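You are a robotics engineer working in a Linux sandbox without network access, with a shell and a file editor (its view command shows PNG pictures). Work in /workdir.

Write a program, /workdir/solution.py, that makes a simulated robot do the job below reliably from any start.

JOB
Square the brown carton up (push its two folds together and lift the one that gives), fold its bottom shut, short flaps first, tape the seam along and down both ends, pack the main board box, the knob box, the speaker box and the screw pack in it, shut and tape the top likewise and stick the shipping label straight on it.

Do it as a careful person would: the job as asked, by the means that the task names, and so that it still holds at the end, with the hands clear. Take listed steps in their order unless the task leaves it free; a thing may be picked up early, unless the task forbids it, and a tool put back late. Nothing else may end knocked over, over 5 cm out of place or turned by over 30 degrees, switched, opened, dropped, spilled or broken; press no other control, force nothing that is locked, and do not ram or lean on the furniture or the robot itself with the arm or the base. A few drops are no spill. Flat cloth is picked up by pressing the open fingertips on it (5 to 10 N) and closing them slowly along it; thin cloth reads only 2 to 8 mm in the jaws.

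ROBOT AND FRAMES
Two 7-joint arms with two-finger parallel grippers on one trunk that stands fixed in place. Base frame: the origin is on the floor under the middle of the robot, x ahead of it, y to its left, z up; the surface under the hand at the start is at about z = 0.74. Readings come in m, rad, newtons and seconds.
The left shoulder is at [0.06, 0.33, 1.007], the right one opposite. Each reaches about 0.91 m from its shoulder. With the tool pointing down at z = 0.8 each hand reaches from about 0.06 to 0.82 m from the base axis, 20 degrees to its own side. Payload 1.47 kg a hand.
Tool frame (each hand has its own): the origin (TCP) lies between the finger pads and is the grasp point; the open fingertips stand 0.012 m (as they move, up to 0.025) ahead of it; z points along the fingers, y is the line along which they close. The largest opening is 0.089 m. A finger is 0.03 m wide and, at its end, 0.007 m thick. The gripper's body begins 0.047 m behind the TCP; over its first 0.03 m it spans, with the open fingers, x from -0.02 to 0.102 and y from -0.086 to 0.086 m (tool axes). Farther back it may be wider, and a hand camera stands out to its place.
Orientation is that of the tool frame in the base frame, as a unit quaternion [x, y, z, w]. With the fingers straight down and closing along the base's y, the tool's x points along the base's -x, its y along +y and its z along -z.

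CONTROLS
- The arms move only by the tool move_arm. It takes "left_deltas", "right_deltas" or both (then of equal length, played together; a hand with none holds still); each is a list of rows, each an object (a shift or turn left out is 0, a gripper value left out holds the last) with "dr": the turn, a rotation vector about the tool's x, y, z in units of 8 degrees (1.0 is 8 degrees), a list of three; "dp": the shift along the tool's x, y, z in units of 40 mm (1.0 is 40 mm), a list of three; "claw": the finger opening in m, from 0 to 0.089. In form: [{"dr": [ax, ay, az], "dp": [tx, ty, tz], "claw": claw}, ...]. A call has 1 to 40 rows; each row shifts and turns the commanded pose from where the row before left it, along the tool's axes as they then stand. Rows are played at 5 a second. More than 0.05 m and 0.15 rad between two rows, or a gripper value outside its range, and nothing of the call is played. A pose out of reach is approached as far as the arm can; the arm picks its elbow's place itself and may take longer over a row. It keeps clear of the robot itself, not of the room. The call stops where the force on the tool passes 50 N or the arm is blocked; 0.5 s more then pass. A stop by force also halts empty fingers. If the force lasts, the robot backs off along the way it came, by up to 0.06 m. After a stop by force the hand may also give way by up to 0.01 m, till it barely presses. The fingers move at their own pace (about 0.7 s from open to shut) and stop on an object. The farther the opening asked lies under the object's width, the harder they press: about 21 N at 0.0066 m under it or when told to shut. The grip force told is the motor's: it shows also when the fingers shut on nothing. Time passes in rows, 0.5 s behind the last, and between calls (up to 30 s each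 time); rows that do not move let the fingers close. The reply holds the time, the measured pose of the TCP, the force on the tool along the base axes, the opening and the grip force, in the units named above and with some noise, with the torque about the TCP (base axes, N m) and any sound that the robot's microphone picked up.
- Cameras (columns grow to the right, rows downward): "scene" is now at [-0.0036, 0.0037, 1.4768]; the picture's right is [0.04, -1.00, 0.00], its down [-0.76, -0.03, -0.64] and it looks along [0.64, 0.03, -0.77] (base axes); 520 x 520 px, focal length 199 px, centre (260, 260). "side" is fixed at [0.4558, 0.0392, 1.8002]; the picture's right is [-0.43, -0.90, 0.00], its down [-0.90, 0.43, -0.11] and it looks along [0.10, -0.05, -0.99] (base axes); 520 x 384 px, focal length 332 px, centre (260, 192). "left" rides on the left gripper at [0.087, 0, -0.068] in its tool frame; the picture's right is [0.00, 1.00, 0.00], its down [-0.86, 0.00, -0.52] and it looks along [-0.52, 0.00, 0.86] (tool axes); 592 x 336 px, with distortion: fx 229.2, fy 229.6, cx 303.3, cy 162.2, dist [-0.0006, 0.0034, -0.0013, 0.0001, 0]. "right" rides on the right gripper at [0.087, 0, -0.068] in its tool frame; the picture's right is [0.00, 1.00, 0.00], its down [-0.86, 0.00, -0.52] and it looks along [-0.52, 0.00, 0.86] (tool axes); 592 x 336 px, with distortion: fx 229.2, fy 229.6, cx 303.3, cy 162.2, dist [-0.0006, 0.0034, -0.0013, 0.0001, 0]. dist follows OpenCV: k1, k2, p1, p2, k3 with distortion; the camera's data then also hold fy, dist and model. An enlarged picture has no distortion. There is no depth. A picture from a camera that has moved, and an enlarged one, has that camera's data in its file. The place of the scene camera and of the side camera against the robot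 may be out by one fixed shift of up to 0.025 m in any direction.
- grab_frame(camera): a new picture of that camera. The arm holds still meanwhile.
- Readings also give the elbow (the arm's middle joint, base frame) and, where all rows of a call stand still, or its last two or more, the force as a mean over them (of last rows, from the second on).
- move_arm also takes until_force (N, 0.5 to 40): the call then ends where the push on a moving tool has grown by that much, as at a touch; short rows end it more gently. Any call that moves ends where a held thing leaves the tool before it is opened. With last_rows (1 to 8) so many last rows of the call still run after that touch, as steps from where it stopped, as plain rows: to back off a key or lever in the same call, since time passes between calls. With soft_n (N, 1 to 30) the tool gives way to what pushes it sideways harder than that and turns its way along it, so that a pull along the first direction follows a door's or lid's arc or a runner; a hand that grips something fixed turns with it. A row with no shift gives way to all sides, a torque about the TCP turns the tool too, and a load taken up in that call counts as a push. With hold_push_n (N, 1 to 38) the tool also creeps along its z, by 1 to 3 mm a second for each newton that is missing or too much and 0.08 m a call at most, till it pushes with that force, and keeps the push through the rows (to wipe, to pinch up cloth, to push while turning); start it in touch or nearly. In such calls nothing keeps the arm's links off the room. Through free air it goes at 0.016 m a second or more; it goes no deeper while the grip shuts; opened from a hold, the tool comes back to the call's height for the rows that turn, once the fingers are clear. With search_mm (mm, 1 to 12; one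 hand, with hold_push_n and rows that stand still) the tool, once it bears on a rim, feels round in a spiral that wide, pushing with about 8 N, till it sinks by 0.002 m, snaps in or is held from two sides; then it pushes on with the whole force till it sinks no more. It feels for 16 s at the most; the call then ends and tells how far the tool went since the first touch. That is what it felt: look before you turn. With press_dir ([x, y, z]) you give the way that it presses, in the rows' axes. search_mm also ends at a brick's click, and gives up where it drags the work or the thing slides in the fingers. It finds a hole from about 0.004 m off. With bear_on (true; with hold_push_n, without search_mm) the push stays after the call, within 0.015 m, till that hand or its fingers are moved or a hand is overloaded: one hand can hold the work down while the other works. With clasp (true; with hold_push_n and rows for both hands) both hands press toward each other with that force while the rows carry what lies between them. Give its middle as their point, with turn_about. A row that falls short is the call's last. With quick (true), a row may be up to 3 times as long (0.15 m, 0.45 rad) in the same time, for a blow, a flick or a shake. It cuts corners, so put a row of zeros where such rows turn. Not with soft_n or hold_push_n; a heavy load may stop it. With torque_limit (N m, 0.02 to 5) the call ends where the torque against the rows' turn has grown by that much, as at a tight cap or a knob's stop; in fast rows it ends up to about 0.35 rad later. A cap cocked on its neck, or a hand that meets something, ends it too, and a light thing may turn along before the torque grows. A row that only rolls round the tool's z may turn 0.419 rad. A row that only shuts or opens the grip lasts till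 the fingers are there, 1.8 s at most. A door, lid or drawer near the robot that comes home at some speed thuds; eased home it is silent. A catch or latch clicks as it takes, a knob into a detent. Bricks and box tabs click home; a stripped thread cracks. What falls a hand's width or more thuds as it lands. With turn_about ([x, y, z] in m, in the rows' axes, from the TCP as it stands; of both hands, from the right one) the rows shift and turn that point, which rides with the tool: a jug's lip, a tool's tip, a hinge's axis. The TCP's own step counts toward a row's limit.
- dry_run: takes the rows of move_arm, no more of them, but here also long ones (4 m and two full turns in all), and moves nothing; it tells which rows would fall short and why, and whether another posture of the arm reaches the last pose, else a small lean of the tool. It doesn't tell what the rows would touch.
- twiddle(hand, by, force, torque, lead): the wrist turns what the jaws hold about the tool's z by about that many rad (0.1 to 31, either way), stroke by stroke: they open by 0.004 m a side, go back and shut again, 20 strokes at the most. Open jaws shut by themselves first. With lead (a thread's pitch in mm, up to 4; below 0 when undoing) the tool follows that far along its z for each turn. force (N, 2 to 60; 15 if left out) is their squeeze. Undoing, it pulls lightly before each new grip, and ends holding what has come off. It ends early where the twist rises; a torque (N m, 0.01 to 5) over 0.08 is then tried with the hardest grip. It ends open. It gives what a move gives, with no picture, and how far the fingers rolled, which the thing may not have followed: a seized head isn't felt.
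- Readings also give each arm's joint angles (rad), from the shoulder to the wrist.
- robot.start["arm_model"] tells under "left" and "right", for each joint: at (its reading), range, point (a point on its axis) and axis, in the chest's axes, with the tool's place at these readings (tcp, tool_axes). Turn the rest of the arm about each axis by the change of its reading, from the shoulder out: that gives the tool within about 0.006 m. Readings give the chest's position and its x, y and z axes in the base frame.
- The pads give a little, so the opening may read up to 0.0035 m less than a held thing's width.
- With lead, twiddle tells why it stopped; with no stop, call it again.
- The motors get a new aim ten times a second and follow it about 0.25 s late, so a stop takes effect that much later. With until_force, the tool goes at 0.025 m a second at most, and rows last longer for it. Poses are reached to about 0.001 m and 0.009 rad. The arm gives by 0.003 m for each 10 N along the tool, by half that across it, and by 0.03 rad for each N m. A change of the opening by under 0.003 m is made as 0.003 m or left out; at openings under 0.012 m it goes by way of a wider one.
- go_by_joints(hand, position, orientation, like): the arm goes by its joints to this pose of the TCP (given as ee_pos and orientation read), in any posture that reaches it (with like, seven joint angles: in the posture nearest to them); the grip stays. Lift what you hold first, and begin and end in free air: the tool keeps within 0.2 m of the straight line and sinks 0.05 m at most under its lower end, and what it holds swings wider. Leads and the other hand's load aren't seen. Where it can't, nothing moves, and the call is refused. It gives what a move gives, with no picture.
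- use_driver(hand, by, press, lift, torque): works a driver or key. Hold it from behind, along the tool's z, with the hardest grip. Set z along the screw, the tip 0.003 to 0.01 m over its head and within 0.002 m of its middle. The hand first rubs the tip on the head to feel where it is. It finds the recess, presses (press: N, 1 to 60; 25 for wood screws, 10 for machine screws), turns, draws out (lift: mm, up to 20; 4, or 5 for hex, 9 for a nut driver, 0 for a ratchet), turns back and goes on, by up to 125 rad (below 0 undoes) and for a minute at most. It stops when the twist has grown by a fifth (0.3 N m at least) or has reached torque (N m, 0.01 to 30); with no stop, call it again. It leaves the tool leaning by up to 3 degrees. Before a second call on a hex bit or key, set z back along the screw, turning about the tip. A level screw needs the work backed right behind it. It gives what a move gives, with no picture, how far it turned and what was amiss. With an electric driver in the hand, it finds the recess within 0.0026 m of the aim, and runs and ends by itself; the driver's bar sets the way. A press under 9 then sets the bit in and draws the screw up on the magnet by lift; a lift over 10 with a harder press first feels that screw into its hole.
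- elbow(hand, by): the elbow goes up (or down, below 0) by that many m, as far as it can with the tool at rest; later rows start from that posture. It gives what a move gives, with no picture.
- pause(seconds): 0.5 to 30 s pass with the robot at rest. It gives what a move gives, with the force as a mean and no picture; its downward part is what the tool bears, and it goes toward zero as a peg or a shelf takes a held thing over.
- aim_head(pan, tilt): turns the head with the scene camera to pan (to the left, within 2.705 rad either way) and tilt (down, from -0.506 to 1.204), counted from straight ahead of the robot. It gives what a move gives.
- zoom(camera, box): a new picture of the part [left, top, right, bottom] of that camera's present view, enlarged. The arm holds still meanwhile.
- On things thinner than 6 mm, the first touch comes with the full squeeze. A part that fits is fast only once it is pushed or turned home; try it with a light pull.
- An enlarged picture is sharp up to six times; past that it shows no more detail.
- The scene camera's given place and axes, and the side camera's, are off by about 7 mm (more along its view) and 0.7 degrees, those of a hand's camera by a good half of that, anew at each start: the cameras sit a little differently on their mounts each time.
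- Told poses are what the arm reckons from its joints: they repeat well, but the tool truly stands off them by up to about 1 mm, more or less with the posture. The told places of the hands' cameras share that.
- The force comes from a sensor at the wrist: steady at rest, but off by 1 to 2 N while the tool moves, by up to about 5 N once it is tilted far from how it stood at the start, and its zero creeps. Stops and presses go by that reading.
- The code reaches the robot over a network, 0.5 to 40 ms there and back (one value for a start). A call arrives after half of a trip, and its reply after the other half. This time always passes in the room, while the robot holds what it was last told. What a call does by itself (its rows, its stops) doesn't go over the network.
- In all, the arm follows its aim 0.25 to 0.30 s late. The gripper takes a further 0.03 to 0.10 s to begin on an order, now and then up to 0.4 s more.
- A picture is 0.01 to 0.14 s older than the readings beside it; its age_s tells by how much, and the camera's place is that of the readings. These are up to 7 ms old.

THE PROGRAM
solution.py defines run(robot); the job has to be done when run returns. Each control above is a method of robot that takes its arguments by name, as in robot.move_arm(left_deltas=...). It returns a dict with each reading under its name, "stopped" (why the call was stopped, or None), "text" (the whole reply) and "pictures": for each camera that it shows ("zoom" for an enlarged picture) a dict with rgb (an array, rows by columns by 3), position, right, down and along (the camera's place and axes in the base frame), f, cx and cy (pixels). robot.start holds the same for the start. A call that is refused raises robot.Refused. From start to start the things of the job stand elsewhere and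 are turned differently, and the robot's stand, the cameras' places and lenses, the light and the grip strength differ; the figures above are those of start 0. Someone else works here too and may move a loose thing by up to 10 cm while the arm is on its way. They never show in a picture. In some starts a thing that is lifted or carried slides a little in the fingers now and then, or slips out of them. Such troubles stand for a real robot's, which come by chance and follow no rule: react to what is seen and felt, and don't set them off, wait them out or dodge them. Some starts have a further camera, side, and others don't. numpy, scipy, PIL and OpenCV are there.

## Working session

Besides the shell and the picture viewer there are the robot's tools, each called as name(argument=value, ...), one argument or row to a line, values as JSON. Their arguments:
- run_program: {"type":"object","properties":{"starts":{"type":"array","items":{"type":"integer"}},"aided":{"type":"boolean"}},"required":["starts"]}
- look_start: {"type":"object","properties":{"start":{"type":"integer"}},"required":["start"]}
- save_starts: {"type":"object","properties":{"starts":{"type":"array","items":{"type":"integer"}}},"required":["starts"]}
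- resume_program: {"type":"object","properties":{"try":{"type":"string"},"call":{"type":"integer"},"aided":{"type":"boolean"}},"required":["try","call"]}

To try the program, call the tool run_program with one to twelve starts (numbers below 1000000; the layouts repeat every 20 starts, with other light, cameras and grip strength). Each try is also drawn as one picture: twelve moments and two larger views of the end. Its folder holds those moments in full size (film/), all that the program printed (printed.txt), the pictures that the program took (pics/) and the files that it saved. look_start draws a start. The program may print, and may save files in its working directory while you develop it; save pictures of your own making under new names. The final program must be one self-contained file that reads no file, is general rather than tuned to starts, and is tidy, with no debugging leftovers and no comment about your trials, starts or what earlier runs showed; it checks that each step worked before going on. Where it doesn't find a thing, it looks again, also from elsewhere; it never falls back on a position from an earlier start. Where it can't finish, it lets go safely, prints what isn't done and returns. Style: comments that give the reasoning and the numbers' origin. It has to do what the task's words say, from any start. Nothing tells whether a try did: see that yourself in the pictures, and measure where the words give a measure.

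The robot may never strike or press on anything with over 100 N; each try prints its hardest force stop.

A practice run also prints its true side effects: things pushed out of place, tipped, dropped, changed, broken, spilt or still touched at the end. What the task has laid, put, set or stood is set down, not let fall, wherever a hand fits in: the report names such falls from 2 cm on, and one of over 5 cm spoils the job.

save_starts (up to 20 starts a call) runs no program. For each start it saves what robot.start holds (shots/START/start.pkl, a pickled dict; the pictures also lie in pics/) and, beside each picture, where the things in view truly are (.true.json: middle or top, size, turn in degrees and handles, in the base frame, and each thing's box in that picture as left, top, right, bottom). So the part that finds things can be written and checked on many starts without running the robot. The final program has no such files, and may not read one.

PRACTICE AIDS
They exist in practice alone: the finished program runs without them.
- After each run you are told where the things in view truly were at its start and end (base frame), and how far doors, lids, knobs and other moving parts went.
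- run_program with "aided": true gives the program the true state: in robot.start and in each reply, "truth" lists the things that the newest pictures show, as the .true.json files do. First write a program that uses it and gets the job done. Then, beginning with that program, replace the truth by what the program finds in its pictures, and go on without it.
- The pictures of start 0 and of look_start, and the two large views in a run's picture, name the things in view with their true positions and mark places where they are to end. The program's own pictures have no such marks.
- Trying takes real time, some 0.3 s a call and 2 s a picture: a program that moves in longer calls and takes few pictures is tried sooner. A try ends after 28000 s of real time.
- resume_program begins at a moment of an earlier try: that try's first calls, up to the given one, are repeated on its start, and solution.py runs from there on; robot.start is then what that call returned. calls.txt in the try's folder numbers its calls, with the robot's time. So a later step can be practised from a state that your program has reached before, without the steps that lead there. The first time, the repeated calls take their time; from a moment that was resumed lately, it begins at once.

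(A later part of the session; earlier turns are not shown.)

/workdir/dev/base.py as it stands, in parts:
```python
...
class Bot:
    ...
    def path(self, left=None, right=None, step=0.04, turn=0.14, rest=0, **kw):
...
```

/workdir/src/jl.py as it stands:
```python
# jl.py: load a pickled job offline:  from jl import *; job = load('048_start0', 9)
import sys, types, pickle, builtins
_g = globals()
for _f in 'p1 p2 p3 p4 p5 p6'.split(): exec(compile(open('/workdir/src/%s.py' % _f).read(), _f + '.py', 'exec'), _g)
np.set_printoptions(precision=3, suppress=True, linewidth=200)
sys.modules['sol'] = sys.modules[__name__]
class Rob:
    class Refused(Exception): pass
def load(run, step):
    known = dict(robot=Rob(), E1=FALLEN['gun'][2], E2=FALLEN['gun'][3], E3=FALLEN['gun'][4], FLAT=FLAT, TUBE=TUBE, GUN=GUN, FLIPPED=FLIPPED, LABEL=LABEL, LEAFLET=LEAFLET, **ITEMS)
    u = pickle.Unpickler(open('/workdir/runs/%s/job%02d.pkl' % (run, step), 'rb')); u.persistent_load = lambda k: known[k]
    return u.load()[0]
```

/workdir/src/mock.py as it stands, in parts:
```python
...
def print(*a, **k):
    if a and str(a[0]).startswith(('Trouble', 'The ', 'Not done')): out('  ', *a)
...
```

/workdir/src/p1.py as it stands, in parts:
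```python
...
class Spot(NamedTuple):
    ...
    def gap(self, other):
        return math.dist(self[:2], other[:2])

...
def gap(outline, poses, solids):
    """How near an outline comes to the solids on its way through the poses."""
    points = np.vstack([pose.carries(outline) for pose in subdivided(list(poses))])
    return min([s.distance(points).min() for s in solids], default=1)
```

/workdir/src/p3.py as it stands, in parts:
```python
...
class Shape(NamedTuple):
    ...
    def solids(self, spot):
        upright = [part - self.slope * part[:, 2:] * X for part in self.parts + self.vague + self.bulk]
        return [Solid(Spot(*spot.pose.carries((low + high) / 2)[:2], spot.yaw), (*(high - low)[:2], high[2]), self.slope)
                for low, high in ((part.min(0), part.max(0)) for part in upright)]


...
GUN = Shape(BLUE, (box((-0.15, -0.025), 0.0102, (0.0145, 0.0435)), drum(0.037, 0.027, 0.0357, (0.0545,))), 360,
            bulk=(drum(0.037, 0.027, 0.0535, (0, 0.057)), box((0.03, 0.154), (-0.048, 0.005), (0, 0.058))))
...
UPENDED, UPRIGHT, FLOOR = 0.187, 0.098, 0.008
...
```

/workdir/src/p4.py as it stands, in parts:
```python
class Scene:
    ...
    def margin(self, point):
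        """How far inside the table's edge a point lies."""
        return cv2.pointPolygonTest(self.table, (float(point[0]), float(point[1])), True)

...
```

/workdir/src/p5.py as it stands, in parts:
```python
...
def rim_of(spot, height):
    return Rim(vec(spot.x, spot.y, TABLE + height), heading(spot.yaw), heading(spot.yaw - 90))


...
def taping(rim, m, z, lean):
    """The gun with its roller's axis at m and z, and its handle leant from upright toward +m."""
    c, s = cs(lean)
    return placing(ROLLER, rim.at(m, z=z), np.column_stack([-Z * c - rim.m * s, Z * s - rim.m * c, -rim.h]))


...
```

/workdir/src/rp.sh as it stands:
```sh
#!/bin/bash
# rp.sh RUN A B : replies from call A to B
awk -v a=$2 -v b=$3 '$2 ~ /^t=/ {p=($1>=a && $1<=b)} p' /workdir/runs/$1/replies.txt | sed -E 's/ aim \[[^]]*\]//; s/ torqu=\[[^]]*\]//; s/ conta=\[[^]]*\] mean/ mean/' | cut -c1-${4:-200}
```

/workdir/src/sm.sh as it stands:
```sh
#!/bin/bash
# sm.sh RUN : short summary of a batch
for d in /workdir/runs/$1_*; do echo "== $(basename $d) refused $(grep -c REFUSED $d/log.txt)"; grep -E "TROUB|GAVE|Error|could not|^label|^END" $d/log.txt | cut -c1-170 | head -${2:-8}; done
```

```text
truly, at the start (base frame, m): brown carton middle [0.512, -0.069, 0.742], turned -86.0 degrees; main board box middle [0.407, 0.149, 0.753], turned -165.0 degrees; brown carton inside top [0.47, -0.072, 0.833], turned -86.0 degrees; knob box middle [0.34, 0.277, 0.754], turned 74.0 degrees; speaker box middle [0.468, 0.273, 0.755], turned 73.0 degrees; screw pack middle [0.397, 0.357, 0.756], turned 126.0 degrees; shipping label middle [0.615, 0.184, 0.815], turned -113.0 degrees; brown carton left bottom flap middle [0.42, -0.051, 0.749], turned to 0.0 degrees (shut 90.0, open 0.0); brown carton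 front bottom flap middle [0.418, -0.076, 0.742], turned to 0.0 degrees (shut 90.0, open 0.0); label feeder middle [0.639, 0.174, 0.777], turned -113.0 degrees; brown carton left wall middle [0.51, -0.044, 0.749], turned to 2.0 degrees (shut 90.0, open 0.0); brown carton back bottom flap middle [0.432, -0.256, 0.752], turned to 0.0 degrees (shut 90.0, open 0.0); brown carton back wall middle [0.526, -0.248, 0.752], turned to 178.0 degrees (shut 90.0, open 0.0); brown carton left top flap middle [0.6, -0.037, 0.749], turned to 0.0 degrees (shut 90.0, open 0.0); brown carton front top flap middle [0.605, -0.062, 0.742], turned to 0.0 degrees (shut 90.0, open 0.0); brown carton back top flap middle [0.619, -0.241, 0.752], turned to 0.0 degrees (shut 90.0, open 0.0)
truly, at the end (base frame, m): brown carton middle [0.507, -0.262, 0.79], turned -177.0 degrees; main board box middle [0.557, -0.231, 0.76], turned 93.0 degrees; brown carton inside top [0.502, -0.171, 0.748], turned -177.0 degrees; knob box middle [0.453, -0.242, 0.761], turned 93.0 degrees; speaker box middle [0.539, -0.157, 0.762], turned -86.0 degrees; screw pack middle [0.465, -0.162, 0.764], turned 17.0 degrees; shipping label middle [0.497, -0.135, 0.841], turned -87.0 degrees; blue tape gun middle [0.508, -0.475, 0.769], turned 25.0 degrees; brown carton front top flap middle [0.505, -0.217, 0.838], turned to 90.1 degrees (shut 90.0, open 0.0); brown carton right top flap middle [0.43, -0.174, 0.834], turned to 89.9 degrees (shut 90.0, open 0.0); brown carton right wall middle [0.385, -0.177, 0.79], turned to 89.4 degrees (shut 90.0, open 0.0)
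truly, parts that move: brown carton left bottom flap turns from 90 (shut) to 0 (open) degrees: 0 at the start, 0 to 113 on the way, 89.7 at the end; brown carton front bottom flap turns from 90 (shut) to 0 (open) degrees: 0 at the start, -0.2 to 90.3 on the way, 90 at the end; brown carton left wall turns from 90 (shut) to 0 (open) degrees: 2 at the start, 2 to 135 on the way, 89.4 at the end; brown carton back bottom flap turns from 90 (shut) to 0 (open) degrees: 0 at the start, -0.2 to 90.3 on the way, 90 at the end; brown carton back wall turns from 90 (shut) to 0 (open) degrees: 178 at the start, 45 to 178 on the way, 90.6 at the end; brown carton left top flap turns from 90 (shut) to 0 (open) degrees: 0 at the start, 0 to 111.4 on the way, 89.9 at the end; brown carton front top flap turns from 90 (shut) to 0 (open) degrees: 0 at the start, -0.3 to 90.3 on the way, 90.1 at the end; brown carton back top flap turns from 90 (shut) to 0 (open) degrees: 0 at the start, -2.2 to 90.3 on the way, 90.1 at the end

start 89: the program ran to its end; ended at 1084 s after 537 calls; force stops 0; side effects: none; picture: runs/070_start89/film.png
truly, at the start (base frame, m): brown carton middle [0.461, -0.155, 0.742], turned -74.0 degrees; main board box middle [0.414, 0.068, 0.753], turned -162.0 degrees; brown carton inside top [0.42, -0.167, 0.833], turned -74.0 degrees; knob box middle [0.395, 0.207, 0.754], turned 44.0 degrees; speaker box middle [0.507, 0.119, 0.755], turned 10.0 degrees; screw pack middle [0.62, 0.224, 0.756], turned 134.0 degrees; shipping label middle [0.644, 0.073, 0.815], turned -115.0 degrees; brown carton left wall middle [0.454, -0.131, 0.749], turned to 2.0 degrees (shut 90.0, open 0.0); brown carton left bottom flap middle [0.367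, -0.156, 0.749], turned to 0.0 degrees (shut 90.0, open 0.0); brown carton front bottom flap middle [0.371, -0.181, 0.742], turned to 0.0 degrees (shut 90.0, open 0.0); brown carton left top flap middle [0.54, -0.106, 0.749], turned to 0.0 degrees (shut 90.0, open 0.0); brown carton front top flap middle [0.551, -0.129, 0.742], turned to 0.0 degrees (shut 90.0, open 0.0); brown carton back wall middle [0.511, -0.328, 0.752], turned to 178.0 degrees (shut 90.0, open 0.0); brown carton back bottom flap middle [0.42, -0.354, 0.752], turned to 0.0 degrees (shut 90.0, open 0.0); label feeder middle [0.668, 0.062, 0.777], turned -115.0 degrees; brown carton back top flap middle [0.601, -0.302, 0.752], turned to 0.0 degrees (shut 90.0, open 0.0)
truly, at the end (base frame, m): brown carton middle [0.501, -0.297, 0.79], turned -180.0 degrees; main board box middle [0.551, -0.267, 0.76], turned -88.0 degrees; brown carton inside top [0.5, -0.206, 0.748], turned -180.0 degrees; knob box middle [0.45, -0.275, 0.761], turned 90.0 degrees; speaker box middle [0.535, -0.194, 0.762], turned -178.0 degrees; screw pack middle [0.465, -0.196, 0.764], turned -156.0 degrees; shipping label middle [0.501, -0.17, 0.841], turned -90.0 degrees; brown carton front top flap middle [0.5, -0.252, 0.838], turned to 90.1 degrees (shut 90.0, open 0.0); brown carton right top flap middle [0.428, -0.205, 0.834], turned to 89.9 degrees (shut 90.0, open 0.0); blue tape gun middle [0.585, -0.505, 0.769], turned 19.0 degrees; brown carton right wall middle [0.382, -0.206, 0.79], turned to 89.2 degrees (shut 90.0, open 0.0); brown carton left top flap middle [0.57, -0.206, 0.834], turned to 89.9 degrees (shut 90.0, open 0.0); brown carton back top flap middle [0.497, -0.159, 0.838], turned to 90.1 degrees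 (shut 90.0, open 0.0); brown carton front bottom flap middle [0.5, -0.252, 0.742], turned to 90.0 degrees (shut 90.0, open 0.0)
truly, parts that move: brown carton left wall turns from 90 (shut) to 0 (open) degrees: 2 at the start, 2 to 135 on the way, 89.2 at the end; brown carton left bottom flap turns from 90 (shut) to 0 (open) degrees: 0 at the start, 0 to 112.7 on the way, 89.7 at the end; brown carton front bottom flap turns from 90 (shut) to 0 (open) degrees: 0 at the start, -0.2 to 90.3 on the way, 90 at the end; brown carton left top flap turns from 90 (shut) to 0 (open) degrees: 0 at the start, 0 to 111.5 on the way, 89.9 at the end; brown carton front top flap turns from 90 (shut) to 0 (open) degrees: 0 at the start, -0.6 to 90.3 on the way, 90.1 at the end; brown carton back wall turns from 90 (shut) to 0 (open) degrees: 178 at the start, 45 to 178 on the way, 90.8 at the end; brown carton back bottom flap turns from 90 (shut) to 0 (open) degrees: 0 at the start, 0 to 90.3 on the way, 90 at the end; brown carton back top flap turns from 90 (shut) to 0 (open) degrees: 0 at the start, -1.9 to 90.3 on the way, 90.1 at the end

start 91: the program ran to its end; ended at 1133 s after 556 calls; force stops 0; side effects: none; picture: runs/070_start91/film.png
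truly, at the start (base frame, m): brown carton middle [0.467, -0.184, 0.742], turned -81.0 degrees; main board box middle [0.401, 0.021, 0.753], turned -3.0 degrees; brown carton inside top [0.426, -0.19, 0.833], turned -81.0 degrees; knob box middle [0.482, 0.156, 0.754], turned -1.0 degrees; speaker box middle [0.378, 0.182, 0.755], turned -172.0 degrees; screw pack middle [0.698, -0.109, 0.756], turned 134.0 degrees; shipping label middle [0.587, 0.092, 0.815], turned -59.0 degrees; brown carton back wall middle [0.495, -0.361, 0.752], turned to 178.0 degrees (shut 90.0, open 0.0); brown carton back bottom flap middle [0.402, -0.376, 0.752], turned to 0.0 degrees (shut 90.0, open 0.0); brown carton back top flap middle [0.588, -0.347, 0.752], turned to 0.0 degrees (shut 90.0, open 0.0); brown carton front bottom flap middle [0.375, -0.198, 0.742], turned to 0.0 degrees (shut 90.0, open 0.0); brown carton left wall middle [0.464, -0.159, 0.749], turned to 2.0 degrees (shut 90.0, open 0.0); brown carton left bottom flap middle [0.375, -0.173, 0.749], turned to 0.0 degrees (shut 90.0, open 0.0); brown carton front top flap middle [0.56, -0.169, 0.742], turned to 0.0 degrees (shut 90.0, open 0.0); brown carton left top flap middle [0.552, -0.145, 0.749], turned to 0.0 degrees (shut 90.0, open 0.0); label feeder middle [0.609, 0.105, 0.777], turned -59.0 degrees
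truly, at the end (base frame, m): brown carton middle [0.497, -0.289, 0.879], turned 0.0 degrees; main board box middle [0.5, 0.261, 0.753], turned 90.0 degrees; brown carton inside top [0.497, -0.197, 0.921], turned 0.0 degrees; knob box middle [0.482, 0.156, 0.754], turned -1.0 degrees; speaker box middle [0.378, 0.182, 0.755], turned -172.0 degrees; screw pack middle [0.381, 0.262, 0.756], turned -161.0 degrees; shipping label middle [0.587, 0.092, 0.815], turned -59.0 degrees; brown carton front bottom flap middle [0.497, -0.243, 0.927], turned to 90.2 degrees (shut 90.0, open 0.0); brown carton left bottom flap middle [0.426, -0.197, 0.923], turned to 90.0 degrees (shut 90.0, open 0.0); brown carton left wall middle [0.381, -0.197, 0.879], turned to 89.5 degrees (shut 90.0, open 0.0); brown carton front top flap middle [0.497, -0.288, 0.785], turned to 1.4 degrees (shut 90.0, open 0.0); brown carton back bottom flap middle [0.498, -0.151, 0.927], turned to 90.2 degrees (shut 90.0, open 0.0); brown carton left top flap middle [0.381, -0.197, 0.789], turned to -0.0 degrees (shut 90.0, open 0.0); blue tape gun middle [0.626, -0.574, 0.769], turned 12.0 degrees
truly, parts that move: brown carton back wall turns from 90 (shut) to 0 (open) degrees: 178 at the start, 45 to 178 on the way, 90.5 at the end; brown carton back bottom flap turns from 90 (shut) to 0 (open) degrees: 0 at the start, -0.3 to 90.3 on the way, 90.2 at the end; brown carton back top flap turns from 90 (shut) to 0 (open) degrees: 0 at the start, -2.8 to 1.7 on the way, -0 at the end; brown carton front bottom flap turns from 90 (shut) to 0 (open) degrees: 0 at the start, 0 to 90.3 on the way, 90.2 at the end; brown carton left wall turns from 90 (shut) to 0 (open) degrees: 2 at the start, 2 to 135 on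 the way, 89.5 at the end; brown carton left bottom flap turns from 90 (shut) to 0 (open) degrees: 0 at the start, 0 to 111.6 on the way, 90 at the end; brown carton front top flap turns from 90 (shut) to 0 (open) degrees: 0 at the start, 0 to 4.3 on the way, 1.4 at the end; brown carton left top flap turns from 90 (shut) to 0 (open) degrees: 0 at the start, 0 to 0 on the way, -0 at the end

start 96: the program ran to its end; ended at 1172 s after 565 calls; force stops 0; side effects: none; picture: runs/070_start96/film.png
truly, at the start (base frame, m): brown carton middle [0.569, -0.183, 0.742], turned -80.0 degrees; main board box middle [0.43, 0.048, 0.753], turned -45.0 degrees; brown carton inside top [0.527, -0.19, 0.833], turned -80.0 degrees; knob box middle [0.457, 0.232, 0.754], turned 145.0 degrees; speaker box middle [0.542, 0.131, 0.755], turned 90.0 degrees; screw pack middle [0.542, 0.044, 0.756], turned 1.0 degrees; shipping label middle [0.69, 0.075, 0.815], turned -100.0 degrees; brown carton left bottom flap middle [0.476, -0.174, 0.749], turned to 0.0 degrees (shut 90.0, open 0.0); brown carton front bottom flap middle [0.476, -0.199, 0.742], turned to 0.0 degrees (shut 90.0, open 0.0); brown carton back bottom flap middle [0.506, -0.376, 0.752], turned to 0.0 degrees (shut 90.0, open 0.0); brown carton left wall middle [0.565, -0.159, 0.749], turned to 2.0 degrees (shut 90.0, open 0.0); label feeder middle [0.716, 0.07, 0.777], turned -100.0 degrees; brown carton back wall middle [0.599, -0.361, 0.752], turned to 178.0 degrees (shut 90.0, open 0.0); brown carton left top flap middle [0.653, -0.144, 0.749], turned to 0.0 degrees (shut 90.0, open 0.0); brown carton front top flap middle [0.661, -0.168, 0.742], turned to 0.0 degrees (shut 90.0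, open 0.0); brown carton back top flap middle [0.691, -0.345, 0.752], turned to 0.0 degrees (shut 90.0, open 0.0)
truly, at the end (base frame, m): brown carton middle [0.506, -0.259, 0.79], turned -177.0 degrees; main board box middle [0.556, -0.226, 0.76], turned 95.0 degrees; brown carton inside top [0.501, -0.167, 0.748], turned -177.0 degrees; knob box middle [0.453, -0.237, 0.761], turned 91.0 degrees; speaker box middle [0.536, -0.152, 0.762], turned -87.0 degrees; screw pack middle [0.466, -0.157, 0.764], turned -125.0 degrees; shipping label middle [0.497, -0.132, 0.841], turned -87.0 degrees; brown carton front top flap middle [0.504, -0.213, 0.838], turned to 90.1 degrees (shut 90.0, open 0.0); brown carton right top flap middle [0.429, -0.171, 0.834], turned to 89.9 degrees (shut 90.0, open 0.0); brown carton right wall middle [0.383, -0.174, 0.79], turned to 89.4 degrees (shut 90.0, open 0.0)
truly, parts that move: brown carton left bottom flap turns from 90 (shut) to 0 (open) degrees: 0 at the start, 0 to 112.9 on the way, 89.7 at the end; brown carton front bottom flap turns from 90 (shut) to 0 (open) degrees: 0 at the start, 0 to 90.3 on the way, 90 at the end; brown carton back bottom flap turns from 90 (shut) to 0 (open) degrees: 0 at the start, -0.1 to 90.3 on the way, 90 at the end; brown carton left wall turns from 90 (shut) to 0 (open) degrees: 2 at the start, 2 to 135 on the way, 89.4 at the end; brown carton back wall turns from 90 (shut) to 0 (open) degrees: 178 at the start, 45 to 178 on the way, 90.6 at the end; brown carton left top flap turns from 90 (shut) to 0 (open) degrees: 0 at the start, 0 to 111.1 on the way, 89.9 at the end; brown carton front top flap turns from 90 (shut) to 0 (open) degrees: 0 at the start, -0.3 to 90.3 on the way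, 90.1 at the end; brown carton back top flap turns from 90 (shut) to 0 (open) degrees: 0 at the start, -2 to 90.3 on the way, 90.1 at the end

start 99: the program ran to its end; ended at 1130 s after 568 calls; force stops 0; side effects: none; picture: runs/070_start99/film.png
truly, at the start (base frame, m): brown carton middle [0.503, 0.001, 0.742], turned -67.0 degrees; main board box middle [0.675, 0.331, 0.753], turned -40.0 degrees; brown carton inside top [0.464, -0.015, 0.833], turned -67.0 degrees; knob box middle [0.379, 0.342, 0.754], turned -36.0 degrees; speaker box middle [0.49, 0.343, 0.755], turned 53.0 degrees; screw pack middle [0.434, 0.219, 0.756], turned -106.0 degrees; shipping label middle [0.694, 0.147, 0.815], turned -89.0 degrees; brown carton left bottom flap middle [0.41, -0.011, 0.749], turned to 0.0 degrees (shut 90.0, open 0.0); brown carton front bottom flap middle [0.416, -0.035, 0.742], turned to 0.0 degrees (shut 90.0, open 0.0); brown carton left wall middle [0.493, 0.024, 0.749], turned to 2.0 degrees (shut 90.0, open 0.0); brown carton back bottom flap middle [0.485, -0.201, 0.752], turned to 0.0 degrees (shut 90.0, open 0.0); brown carton back wall middle [0.572, -0.165, 0.752], turned to 178.0 degrees (shut 90.0, open 0.0); brown carton left top flap middle [0.576, 0.059, 0.749], turned to 0.0 degrees (shut 90.0, open 0.0); brown carton front top flap middle [0.589, 0.037, 0.742], turned to 0.0 degrees (shut 90.0, open 0.0); brown carton back top flap middle [0.659, -0.129, 0.752], turned to 0.0 degrees (shut 90.0, open 0.0); blue tape gun middle [0.572, -0.39, 0.769], turned 0.0 degrees
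truly, at the end (base frame, m): brown carton middle [0.506, -0.26, 0.79], turned -176.0 degrees; main board box middle [0.557, -0.227, 0.76], turned 95.0 degrees; brown carton inside top [0.499, -0.168, 0.748], turned -176.0 degrees; knob box middle [0.453, -0.24, 0.761], turned -88.0 degrees; speaker box middle [0.537, -0.154, 0.762], turned -86.0 degrees; screw pack middle [0.464, -0.16, 0.764], turned -148.0 degrees; shipping label middle [0.495, -0.134, 0.84], turned -86.0 degrees; brown carton front top flap middle [0.502, -0.214, 0.838], turned to 90.1 degrees (shut 90.0, open 0.0); brown carton right top flap middle [0.427, -0.173, 0.834], turned to 89.9 degrees (shut 90.0, open 0.0); blue tape gun middle [0.575, -0.392, 0.769], turned 0.0 degrees; brown carton right wall middle [0.381, -0.176, 0.79], turned to 89.1 degrees (shut 90.0, open 0.0)
truly, parts that move: brown carton left bottom flap turns from 90 (shut) to 0 (open) degrees: 0 at the start, 0 to 112.5 on the way, 89.7 at the end; brown carton front bottom flap turns from 90 (shut) to 0 (open) degrees: 0 at the start, -0.2 to 90.3 on the way, 90 at the end; brown carton left wall turns from 90 (shut) to 0 (open) degrees: 2 at the start, 2 to 135 on the way, 89.1 at the end; brown carton back bottom flap turns from 90 (shut) to 0 (open) degrees: 0 at the start, 0 to 90.3 on the way, 90 at the end; brown carton back wall turns from 90 (shut) to 0 (open) degrees: 178 at the start, 45 to 178 on the way, 90.9 at the end; brown carton left top flap turns from 90 (shut) to 0 (open) degrees: 0 at the start, 0 to 112.1 on the way, 89.9 at the end; brown carton front top flap turns from 90 (shut) to 0 (open) degrees: 0 at the start, -0.2 to 90.3 on the way, 90.1 at the end; brown carton back top flap turns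 from 90 (shut) to 0 (open) degrees: 0 at the start, -2.1 to 90.3 on the way, 90.1 at the end

start 81: the program ran to its end; ended at 1084 s after 535 calls; force stops 0; side effects: none; picture: runs/070_start81/film.png
truly, at the start (base frame, m): brown carton middle [0.566, -0.121, 0.742], turned -90.0 degrees; main board box middle [0.506, 0.11, 0.753], turned 9.0 degrees; brown carton inside top [0.524, -0.121, 0.833], turned -90.0 degrees; knob box middle [0.499, 0.247, 0.754], turned 131.0 degrees; speaker box middle [0.591, 0.06, 0.755], turned -120.0 degrees; screw pack middle [0.595, 0.273, 0.756], turned -153.0 degrees; shipping label middle [0.725, 0.14, 0.815], turned -62.0 degrees; brown carton left bottom flap middle [0.476, -0.096, 0.749], turned to 0.0 degrees (shut 90.0, open 0.0); brown carton front bottom flap middle [0.472, -0.121, 0.742], turned to 0.0 degrees (shut 90.0, open 0.0); brown carton left wall middle [0.566, -0.096, 0.749], turned to 2.0 degrees (shut 90.0, open 0.0); brown carton back bottom flap middle [0.473, -0.301, 0.752], turned to 0.0 degrees (shut 90.0, open 0.0); label feeder middle [0.748, 0.152, 0.777], turned -62.0 degrees; brown carton back wall middle [0.567, -0.301, 0.752], turned to 178.0 degrees (shut 90.0, open 0.0); brown carton left top flap middle [0.656, -0.095, 0.749], turned to 0.0 degrees (shut 90.0, open 0.0)
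truly, at the end (base frame, m): brown carton middle [0.536, -0.261, 0.79], turned -176.0 degrees; main board box middle [0.583, -0.23, 0.76], turned -86.0 degrees; brown carton inside top [0.529, -0.169, 0.748], turned -176.0 degrees; knob box middle [0.486, -0.241, 0.761], turned 94.0 degrees; speaker box middle [0.562, -0.159, 0.762], turned 95.0 degrees; screw pack middle [0.495, -0.164, 0.764], turned 164.0 degrees; shipping label middle [0.521, -0.134, 0.84], turned -86.0 degrees; brown carton front top flap middle [0.533, -0.215, 0.838], turned to 90.1 degrees (shut 90.0, open 0.0); brown carton right top flap middle [0.456, -0.173, 0.834], turned to 89.9 degrees (shut 90.0, open 0.0); brown carton right wall middle [0.41, -0.177, 0.79], turned to 88.4 degrees (shut 90.0, open 0.0)
truly, parts that move: brown carton left bottom flap turns from 90 (shut) to 0 (open) degrees: 0 at the start, 0 to 108.3 on the way, 89.7 at the end; brown carton front bottom flap turns from 90 (shut) to 0 (open) degrees: 0 at the start, 0 to 90.3 on the way, 90 at the end; brown carton left wall turns from 90 (shut) to 0 (open) degrees: 2 at the start, 2 to 135 on the way, 88.4 at the end; brown carton back bottom flap turns from 90 (shut) to 0 (open) degrees: 0 at the start, -1.3 to 90.3 on the way, 90 at the end; brown carton back wall turns from 90 (shut) to 0 (open) degrees: 178 at the start, 45 to 178 on the way, 91.6 at the end; brown carton left top flap turns from 90 (shut) to 0 (open) degrees: 0 at the start, 0 to 110.3 on the way, 89.9 at the end; brown carton right bottom flap turns from 90 (shut) to 0 (open) degrees: -0 at the start, -0 to 109.3 on the way, 89.8 at the end; brown carton front top flap turns from 90 (shut) to 0 (open) degrees: 0 at the start, -1 to 90.3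 on the way, 90.1 at the end
```

```bash
cd /workdir/src; ./sm.sh 070 2>&1 | cut -c1-200 | head -90; cat /tmp/mock_all.txt | cut -c1-150 | tail -45
```

```text
== 070_start81 refused 0
label (array([1.5, 0.7, 0. ]), array([0. , 0. , 0.4])) 1.0
END call 535 t=1083 cpu=93 ([0.536, -0.261, 0.79], -176.0, 90) ftf=90.1 rtf=89.9 rw=88.4
== 070_start82 refused 0
label (array([2.4, 2.7, 0. ]), array([0. , 0. , 0.4])) 1.0
END call 553 t=1133 cpu=112 ([0.505, -0.258, 0.79], -176.0, 90) ftf=90.1 rtf=89.9 rw=89.4
== 070_start83 refused 0
TROUBLE call 370 the screw pack slipped out of the fingers run/<lambda>/pack/approach/reach/transit/move/play/call/call
label (array([1.4, 1.2, 0. ]), array([ 0. ,  0. , -0.1])) 1.0
END call 587 t=1148 cpu=96 ([0.507, -0.262, 0.79], -177.0, 90) ftf=90.1 rtf=89.9 rw=89.4
== 070_start85 refused 0
label (array([0.3, 1.5, 0. ]), array([ 0. ,  0. , -0.1])) 1.0
END call 557 t=1089 cpu=84 ([0.501, -0.294, 0.79], -179.0, 90) btf=90.1 fbf=90.0 ftf=90.1 ltf=89.9 rtf=89.9 rw=89.1
== 070_start89 refused 0
label (array([-4.6,  1.1,  0. ]), array([ 0. ,  0. , -0.2])) 1.0
END call 537 t=1083 cpu=96 ([0.501, -0.297, 0.79], -180.0, 90) btf=90.1 fbf=90.0 ftf=90.1 ltf=89.9 rtf=89.9 rw=89.2
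== 070_start90 refused 0
label (array([0., 0., 0.]), array([0. , 0. , 0.1])) 1.0
END call 553 t=1133 cpu=107 ([0.505, -0.26, 0.79], -176.0, 90) ftf=90.1 rtf=89.9 rw=89.1
== 070_start91 refused 0
TROUBLE call 65 the screw pack is not where it was run/make_room/move_aside/shift/take/expect
TROUBLE call 245 a move ended early: right hand out of reach, approached as far as the arm can: row 3 (row 3: the arm would meet the robot's body; short by 0.004 m and 0.
TROUBLE call 316 a move ended early: right hand out of reach, approached as far as the arm can: row 2 (row 2: the arm would meet the robot's body; short by 0.005 m and 0.
TROUBLE call 391 a move ended early: right hand out of reach, approached as far as the arm can: row 5 (row 5: the arm would meet the robot's body; short by 0.004 m and 0.
TROUBLE call 466 a move ended early: right hand out of reach, approached as far as the arm can: row 4 (row 4: the arm would meet the robot's body; short by 0.004 m and 0.
TROUBLE call 542 a move ended early: right hand out of reach, approached as far as the arm can: row 2 (row 2: the arm would meet the robot's body; short by 0.005 m and 0.
GAVE UP
END call 556 t=1133 cpu=180 ([0.497, -0.289, 0.879], 0.0, 90) bbf=90.2 fbf=90.2 ftf=1.4 lbf=90.0 ltf=-0.0 lw=89.5
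== 070_start92 refused 0
TROUBLE call 201 the roller does not bear on the carton as it should run/tape/pin_and_roll/run_gun/bear/expect
label (array([2.9, 2. , 0. ]), array([ 0. ,  0. , -0.2])) 1.0
END call 653 t=1298 cpu=120 ([0.502, -0.297, 0.79], -180.0, 90) btf=90.1 fbf=90.0 ftf=90.1 ltf=89.9 rtf=89.9 rw=88.8
== 070_start93 refused 0
label (array([1. , 2.6, 0. ]), array([ 0. ,  0. , -0.1])) 1.0
END call 556 t=1155 cpu=131 ([0.502, -0.293, 0.79], -179.0, 90) btf=90.1 fbf=90.0 ftf=90.1 ltf=89.9 rtf=89.9 rw=89.2
== 070_start95 refused 22
TROUBLE call 177 the gun has slid in the fingers run/tape/pin_and_roll/run_gun/follow_gun/expect
label (array([-0.5,  1.1,  0. ]), array([0. , 0. , 0.1])) 1.0
END call 617 t=1211 cpu=137 ([0.5, -0.296, 0.79], -179.0, 90) btf=90.1 fbf=90.0 ftf=90.1 ltf=89.9 rtf=89.9 rw=88.8
== 070_start96 refused 0
label (array([-0.5,  1.1,  0. ]), array([ 0. ,  0. , -0.5])) 1.0
END call 565 t=1171 cpu=113 ([0.506, -0.259, 0.79], -177.0, 90) ftf=90.1 rtf=89.9 rw=89.4
== 070_start99 refused 0
TROUBLE call 334 the speaker box is not where it was run/<lambda>/pack/take/expect
label (array([-1. ,  1.9,  0. ]), array([0. , 0. , 0.3])) 1.0
END call 568 t=1130 cpu=101 ([0.506, -0.26, 0.79], -176.0, 90) ftf=90.1 rtf=89.9 rw=89.1
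   The carton is packed, taped and labelled.
   hand-hand 0.020 fold_far_flap:719
   hand-hand 0.016 fold_last_flap:747
   strain right -2.740 tape:759/pin_and_roll:778/run_gun:822
   hand-hand 0.018 tape:759/pin_and_roll:778/run_gun:854/bear:835
   sim 1181 s, 558 calls, 18 jumps, 1 spins, cpu 127
== layout 15
   aside main board box 0.003 True [0.3  0.11 1.  ] -> [ 0.42  0.28 90.  ]
   The carton is packed, taped and labelled.
   hand-hand 0.020 fold_far_flap:719
   hand-hand 0.016 fold_last_flap:747
   strain right -2.924 tape:759/pin_and_roll:778/run_gun:822
   hand-hand 0.018 tape:759/pin_and_roll:778/run_gun:854/bear:835
   sim 1131 s, 530 calls, 27 jumps, 0 spins, cpu 111
== layout 16
   aside main board box 0.003 True [ 0.43  0.05 45.  ] -> [ 0.56  0.24 90.  ]
   The carton is packed, taped and labelled.
   hand-hand 0.020 fold_far_flap:719
   hand-hand 0.016 fold_last_flap:747
   strain right -2.726 tape:759/pin_and_roll:778/run_gun:822
   hand-hand 0.018 tape:759/pin_and_roll:778/run_gun:854/bear:835
   sim 1123 s, 527 calls, 18 jumps, 0 spins, cpu 132
== layout 17
   aside main board box 0.003 True [  0.49  -0.04 169.  ] -> [  0.5    0.26 180.  ]
   The carton is packed, taped and labelled.
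   hand-hand 0.020 fold_far_flap:719
   hand-hand 0.016 fold_last_flap:747
   strain right -2.779 tape:759/pin_and_roll:778/run_gun:822
   hand-hand 0.018 tape:759/pin_and_roll:778/run_gun:854/bear:835
   sim 1122 s, 527 calls, 20 jumps, 0 spins, cpu 130
== layout 18
   aside main board box 0.003 True [  0.52  -0.02 243.  ] -> [0.5  0.26 0.  ]
   The carton is packed, taped and labelled.
   hand-hand 0.020 fold_far_flap:719
   hand-hand 0.016 fold_last_flap:747
   strain right -2.780 tape:759/pin_and_roll:778/run_gun:822
   hand-hand 0.018 tape:759/pin_and_roll:778/run_gun:854/bear:835
   sim 1122 s, 527 calls, 16 jumps, 0 spins, cpu 132
== layout 19
   The carton is packed, taped and labelled.
   hand-hand 0.020 fold_far_flap:719
   hand-hand 0.016 fold_last_flap:747
   strain right -2.728 tape:759/pin_and_roll:778/run_gun:822
   hand-hand 0.018 tape:759/pin_and_roll:778/run_gun:854/bear:835
   sim 1127 s, 529 calls, 19 jumps, 1 spins, cpu 128
```

```bash
cd /workdir/src; sed -n '/^#8/,/TROUBLE call 245/p' ../runs/070_start91/log.txt | grep -v "REFUSED\|held " | cut -c1-250 | tail -32; ./rp.sh 070_start91 236 246 190; echo; sed -n '/^#8/,/TROUBLE call 201/p' ../runs/070_start92/log.txt | grep -v "REFUSED" | cut -c1-150 | tail -24;  ./rp.sh 070_start92 196 202 190
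```

```text
#8 tape the bottom: call 188 t=390 cpu=87
  look 190 gun scene [ 0.623 -0.592 15.077] 0.97  
  look 191 carton scene [  0.498  -0.204 180.5  ] 0.93 err -1.4 -2.4 -0.5 ([0.501, -0.294, 0.879], 1.0, 90) bbf=52.8 btf=1.1 bw=90.5 fbf=51.9 lbf=87.9 ltf=-0.0 lw=89.5 rbf=88.0 rtf=-0.0
   joints 193 left [ 0.6  0.6  0.7  1.1 -0.6  1.5 -1.9] t=402
seam -0.004424144492640392
  look 198 carton scene [  0.497  -0.205 180.248] 0.76 err -1.8 -1.7 -0.8 ([0.501, -0.295, 0.879], 1.0, 90) bbf=90.3 btf=0.4 bw=90.4 fbf=90.3 ftf=1.6 lbf=90.0 ltf=-0.0 lw=89.6
  look 203 gun right [ 0.624 -0.588 14.968] 0.87 err -2.1 -0.1 -0.0 
   joints 208 right [-1.6  1.   1.1  1.7  0.5  1.8  0.1] t=429
in hand 0.0007 -0.0008 1.0 0.0007
   roll [-0.133 -0.062  9.   ] -0.5
   roll [-0.1302 -0.062   9.    ] -0.1
   roll [-0.1275 -0.062   9.    ] 1.4
   roll [-0.1247 -0.062   9.    ] 3.0
   roll [-0.1232 -0.062   9.    ] 3.6
   roll [-0.1221 -0.0475  9.    ] 4.4
   roll [-0.1216 -0.033   9.    ] 4.5
   roll [-0.1212 -0.0185  9.    ] 4.7
   roll [-0.1209 -0.004   9.    ] 4.4
in hand -0.0005 -0.0007 1.0 0.0002
   roll [-0.111  0.011  9.   ] 6.3
   roll [-0.075   0.0108  4.5   ] 8.3
   roll [-0.04    0.0112  0.    ] 8.6
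   roll [ 0.      0.0107 13.    ] 7.0
   roll [ 0.04    0.0096 26.    ] 5.5
   roll [ 0.08    0.0081 39.    ] 6.1
   roll [ 0.108   0.0066 48.    ] 5.8
in hand 0.0 -0.0005 1.0 0.0003
   !! call 243 move_arm ["right hand out of reach, approached as far as the arm can: row 3 (row 3: the arm would meet the robot's body; short by 0.004 m and"]
   !! call 245 move_arm ['heard: snap']
TROUBLE call 245 a move ended early: right hand out of reach, approached as far as the arm can: row 3 (row 3: the arm would meet the robot's body; short by 0.004 m and 0.017 rad) run/tape/pin_and_roll/run_gun/bear/move
236 t=478.9 pin_and_roll/run_gun/bear/move {} 
    right ee_po=[0.4109, -0.2128, 1.1204] mean =[-0.33, -0.02, 2.34] gripp=0.022 joint=[-2.244, 0.562, 2.012, 2.426, 1.068, 1.442, 0.597] g=23.0
    heard: rip, rip
237 t=483.4 pin_and_roll/run_gun/bear/move {} 
    right ee_po=[0.3313, -0.2124, 1.1041] mean =[-0.28, -0.45, 2.9] gripp=0.022 joint=[-2.531, 0.829, 2.183, 2.69, 0.939, 1.386, 0.44] g=22.6
    heard: rip, rip, rip
238 t=486.9 pin_and_roll/run_gun/bear/move {} 
    right ee_po=[0.2792, -0.2126, 1.0872] mean =[-0.63, -0.59, 2.66] gripp=0.022 joint=[-2.714, 1.009, 2.21, 2.852, 0.824, 1.41, 0.342] g=22.8
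    heard: rip
239 t=488.9 tape/pin_and_roll/run_gun/move {} 
    right ee_po=[0.2478, -0.2122, 1.0884] conta=[-0.6, -0.1, -3.5] gripp=0.022 joint=[-2.92, 1.068, 2.295, 2.92, 0.817, 1.532, 0.394] g=22.9
240 t=489.9 tape/pin_and_roll/run_gun/follow_gun/view {'seconds': 0.5} 
    left ee_po=[0.4679, -0.1314, 0.9514] mean =[-2.93, 1.84, 18.59] gripp=0.0 joint=[-0.281, 0.534, 1.143, 1.972, -0.045, 0.487, -2.412] g=16.2
    right ee_po=[0.248, -0.2124, 1.0887] mean =[-0.64, -0.01, -3.42] gripp=0.022 joint=[-2.918, 1.068, 2.293, 2.92, 0.817, 1.532, 0.394] g=23.0
242 t=491.5 tape/pin_and_roll/run_gun/move {} 
    right ee_po=[0.2448, -0.2122, 1.0681] conta=[-0.6, -0.1, -3.7] gripp=0.022 joint=[-3.037, 0.932, 2.344, 2.939, 0.841, 1.627, 0.218] g=22.7
243 t=492.6 pin_and_roll/run_gun/bear/move {} 
    right ee_po=[0.243, -0.2123, 1.0643] conta=[-0.7, -0.2, -3.6] gripp=0.022 joint=[-3.056, 0.916, 2.353, 2.944, 0.84, 1.641, 0.164] g=22.7
244 t=494.7 pin_and_roll/give_way/leave/move {} 
    right ee_po=[0.2434, -0.213, 1.1633] conta=[-0.7, -0.2, -3.7] gripp=0.022 joint=[-2.852, 1.218, 2.416, 2.819, 0.908, 1.499, 0.571] g=22.5
245 t=497.8 pin_and_roll/give_way/leave/move {} 
    right ee_po=[0.2436, -0.4552, 1.1645] conta=[-0.1, -0.3, -3.9] gripp=0.022 joint=[-2.548, 1.173, 1.833, 2.15, 0.473, 1.918, 0.665] g=22.8
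    heard: snap
246 t=499.2 <module>/run/let_go/grip {} 
    left ee_po=[0.4682, -0.1313, 0.9497] mean =[-2.97, 2.64, 16.68] gripp=0.0095 joint=[-0.272, 0.532, 1.134, 1.97, -0.051, 0.492, -2.409] g=1.1

    held 190 gun [ 2.  17.2 29.7] tilt 90 90 yaw 1
    held 191 gun [ 2.  17.2 29.7] tilt 90 90 yaw 1
in hand -0.0005 0.0011 1.0 0.0013
    held 192 gun [ 2.1 16.7 29.8] tilt 90 90 yaw 1
    held 193 gun [ 2.1 17.  29.4] tilt 90 90 yaw 1
   roll [ 0.13 -0.01 54.  ] 2.7
    held 194 gun [ 2.6 16.8 29.8] tilt 90 90 yaw 1
   roll [ 0.1289 -0.01   54.    ] 4.1
    held 195 gun [ 2.1 16.2 29.9] tilt 90 90 yaw -0
   roll [ 0.1285 -0.0235 57.    ] 4.9
    held 196 gun [ 2.6 16.4 30.3] tilt 90 90 yaw -0
   roll [ 0.1284 -0.037  57.    ] 3.5
    held 197 gun [ 2.8 15.2 29.9] tilt 89 90 yaw -1
   !! call 197 move_arm ['the right upper arm leant on something, up to 6 N']
   roll [ 0.1278 -0.0505 57.    ] -3.0
    held 198 gun [ 3.  14.9 30.9] tilt 90 90 yaw -0
   !! call 198 move_arm ['the right upper arm leant on something, up to 5 N']
   roll [ 0.1262 -0.0505 57.    ] -1.3
    held 199 gun [ 2.7 14.6 30.6] tilt 90 90 yaw -0
   roll [ 0.1246 -0.0505 57.    ] 1.7
    held 200 gun [ 2.1 16.4 30.3] tilt 90 90 yaw -0
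    held 201 gun [ 2.3 16.4 30.3] tilt 90 90 yaw -0
   !! call 201 move_arm ['heard: snap']
TROUBLE call 201 the roller does not bear on the carton as it should run/tape/pin_and_roll/run_gun/bear/expect
196 t=376.4 pin_and_roll/run_gun/bear/move {} 
    right ee_po=[0.2375, -0.2149, 1.023] mean =[-2.69, 3.36, -1.99] gripp=0.0221 joint=[-0.78, -0.511, 0.016, 2.911, 0.949, 2.061, -0.401] g=21.6
197 t=378.1 pin_and_roll/run_gun/bear/move {} 
    right ee_po=[0.2399, -0.215, 1.0099] mean =[3.79, 4.73, 0.57] gripp=0.0231 joint=[-0.771, -0.464, 0.023, 2.918, 0.944, 2.019, -0.447] g=21.6
198 t=379.5 pin_and_roll/run_gun/bear/move {} 
    right ee_po=[0.2409, -0.2143, 1.0092] mean =[2.13, 4.57, -1.08] gripp=0.0231 joint=[-0.766, -0.45, 0.026, 2.913, 0.948, 2.016, -0.457] g=22.1
199 t=380.8 pin_and_roll/run_gun/bear/move {} 
    right ee_po=[0.2414, -0.2147, 1.0093] mean =[-0.86, 4.95, -3.13] gripp=0.0231 joint=[-0.764, -0.445, 0.026, 2.911, 0.948, 2.016, -0.457] g=22.0
200 t=382.2 pin_and_roll/give_way/leave/move {} 
    right ee_po=[0.2408, -0.2151, 1.1099] conta=[0.6, 3.0, -3.7] gripp=0.0221 joint=[-0.799, -0.719, -0.01, 2.812, 1.077, 2.253, -0.12] g=21.3
    heard: rip
201 t=384.5 pin_and_roll/give_way/leave/move {} 
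    right ee_po=[0.2426, -0.457, 1.1091] conta=[0.3, 3.2, -3.3] gripp=0.0221 joint=[-0.85, 0.073, -0.351, 2.072, 0.618, 2.485, -0.508] g=22.3
    heard: snap
202 t=385.9 <module>/run/let_go/grip {} 
    left ee_po=[0.4699, -0.1299, 0.9479] mean =[-1.39, 1.72, 16.34] gripp=0.0097 joint=[-0.271, 0.532, 1.127, 1.972, -0.044, 0.487, -2.412] g=1.5
```

```bash
cd /workdir/src; cat > lay.py <<'EOF'
exec(open('jl.py').read())
import glob, re, os
seen = {}
for d in sorted(glob.glob('../runs/0[67]*_start*'), reverse=True):
    n = int(d.split('start')[1]) % 20
    if n not in seen and os.path.exists(d + '/job01.pkl') and d[8:11] in ('070', '068', '065', '061'): seen[n] = os.path.basename(d)
for n in sorted(seen):
    job = load(seen[n], 1); s = job.scene.spots; L = s['leaflet']
    best = []
    for w in ((-0.062, 9), (-0.05, 13), (-0.04, 16)):
        xs = [x for x in np.arange(0.45, 0.7, 0.002) if gap(GUN.corners, [taping(rim_of(job.along._replace(x=x), UPRIGHT), -0.142, *w)], job.bot.solids['leaflet']) > 0.01]
        best.append(max(xs))
    edge = next(x for x in np.arange(0.1, 0.6, 0.005) if job.scene.margin((x, -0.15)) > 0)
    print(n, seen[n], 'edge %.2f' % edge, 'leaflet', np.round(L, 3), 'label', np.round(s['label'], 3), 'along', np.round(job.along, 3), 'max x', np.round(best, 3))
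EOF
python3 lay.py; grep -l "leant on" ../runs/0[67]*/log.txt | xargs grep -c "leant on"; grep -h "leant on" ../runs/0[67]*/log.txt | cut -c1-110 | head -30
```

```text
0 068_start60 edge 0.42 leaflet [ 0.912 -0.11  -7.2  ] label [ 0.744  0.209 -3.403] along [  0.53   -0.165 184.   ] max x [0.698 0.698 0.698]
1 070_start81 edge 0.42 leaflet [ 0.881 -0.187 -2.832] label [ 0.724  0.142 28.41 ] along [  0.53   -0.165 184.   ] max x [0.698 0.698 0.698]
2 070_start82 edge 0.37 leaflet [  0.832  -0.147 -11.415] label [0.684 0.144 0.374] along [  0.5    -0.165 184.   ] max x [0.644 0.652 0.658]
3 070_start83 edge 0.27 leaflet [ 0.771 -0.149  0.554] label [  0.613   0.187 -23.137] along [  0.5    -0.165 184.   ] max x [0.588 0.596 0.604]
4 068_start64 edge 0.42 leaflet [ 0.882 -0.19  -0.538] label [ 0.735  0.14  -0.09 ] along [  0.53   -0.165 184.   ] max x [0.698 0.698 0.698]
5 070_start85 edge 0.32 leaflet [  0.784  -0.125 -11.363] label [0.61  0.127 4.757] along [  0.5  -0.2 181. ] max x [0.582 0.592 0.598]
6 065_start46 edge 0.37 leaflet [ 0.832 -0.294 -0.309] label [ 0.685  0.04  -0.217] along [  0.5    -0.165 184.   ] max x [0.648 0.658 0.664]
7 068_start67 edge 0.42 leaflet [ 0.889 -0.193 -6.127] label [ 0.697  0.091 -1.67 ] along [  0.53  -0.2  181.  ] max x [0.698 0.698 0.698]
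8 068_start68 edge 0.32 leaflet [  0.722  -0.128 -13.617] label [ 0.671  0.195 17.333] along [  0.5    -0.165 184.   ] max x [0.528 0.536 0.542]
9 070_start89 edge 0.32 leaflet [ 0.788 -0.237  3.046] label [  0.643   0.077 -24.15 ] along [  0.5  -0.2 181. ] max x [0.602 0.612 0.618]
10 070_start90 edge 0.32 leaflet [ 0.749 -0.21   7.918] label [0.677 0.129 5.577] along [  0.5    -0.165 184.   ] max x [0.558 0.568 0.574]
11 070_start91 edge 0.32 leaflet [ 0.768 -0.177  4.104] label [ 0.588  0.09  30.574] along [  0.5  -0.2 181. ] max x [0.586 0.596 0.602]
12 070_start92 edge 0.32 leaflet [ 0.761 -0.127  8.263] label [ 0.62   0.055 -3.441] along [  0.5  -0.2 181. ] max x [0.586 0.594 0.6  ]
13 070_start93 edge 0.23 leaflet [ 0.669 -0.257  2.305] label [0.504 0.14  2.275] along [  0.5    -0.196 181.306] max x [0.482 0.492 0.498]
14 068_start74 edge 0.42 leaflet [ 0.949 -0.237 -0.637] label [  0.754  -0.004 -19.389] along [  0.53   -0.165 184.   ] max x [0.698 0.698 0.698]
15 070_start95 edge 0.23 leaflet [  0.692  -0.179 -15.497] label [ 0.595  0.111 24.788] along [  0.5  -0.2 181. ] max x [0.498 0.506 0.512]
16 070_start96 edge 0.32 leaflet [ 0.765 -0.261  7.008] label [  0.692   0.076 -10.405] along [  0.5    -0.165 184.   ] max x [0.568 0.578 0.584]
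17 065_start57 edge 0.37 leaflet [ 0.834 -0.292 -0.073] label [0.686 0.041 0.095] along [  0.5    -0.165 184.   ] max x [0.65  0.66  0.666]
18 068_start78 edge 0.37 leaflet [ 0.832 -0.292 -0.015] label [0.684 0.042 0.128] along [  0.5    -0.165 184.   ] max x [0.648 0.658 0.664]
19 070_start99 edge 0.32 leaflet [ 0.792 -0.199 13.234] label [0.693 0.149 1.077] along [  0.5    -0.165 184.   ] max x [0.596 0.604 0.61 ]
../runs/061_start3/log.txt:1
../runs/065_start51/log.txt:4
../runs/068_start65/log.txt:2
../runs/068_start70/log.txt:1
../runs/068_start72/log.txt:2
../runs/070_start92/log.txt:2
   !! call 317 go_by_joints ['the right upper arm leant on something, up to 12 N', 'heard: snap']
   !! call 222 move_arm ['the right upper arm leant on something, up to 5 N']
   !! call 223 move_arm ['the right upper arm leant on something, up to 5 N']
   !! call 227 move_arm ['the right upper arm leant on something, up to 6 N', 'heard: snap']
   !! call 594 move_arm ['the right upper arm leant on something, up to 17 N']
   !! call 470 move_arm ['the right upper arm leant on something, up to 20 N']
   !! call 471 move_arm ['the right upper arm leant on something, up to 5 N']
   !! call 513 move_arm ['the right upper arm leant on something, up to 8 N']
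   !! call 488 move_arm ['the right upper arm leant on something, up to 11 N']
   !! call 489 move_arm ['the right upper arm leant on something, up to 6 N']
   !! call 197 move_arm ['the right upper arm leant on something, up to 6 N']
   !! call 198 move_arm ['the right upper arm leant on something, up to 5 N']
```

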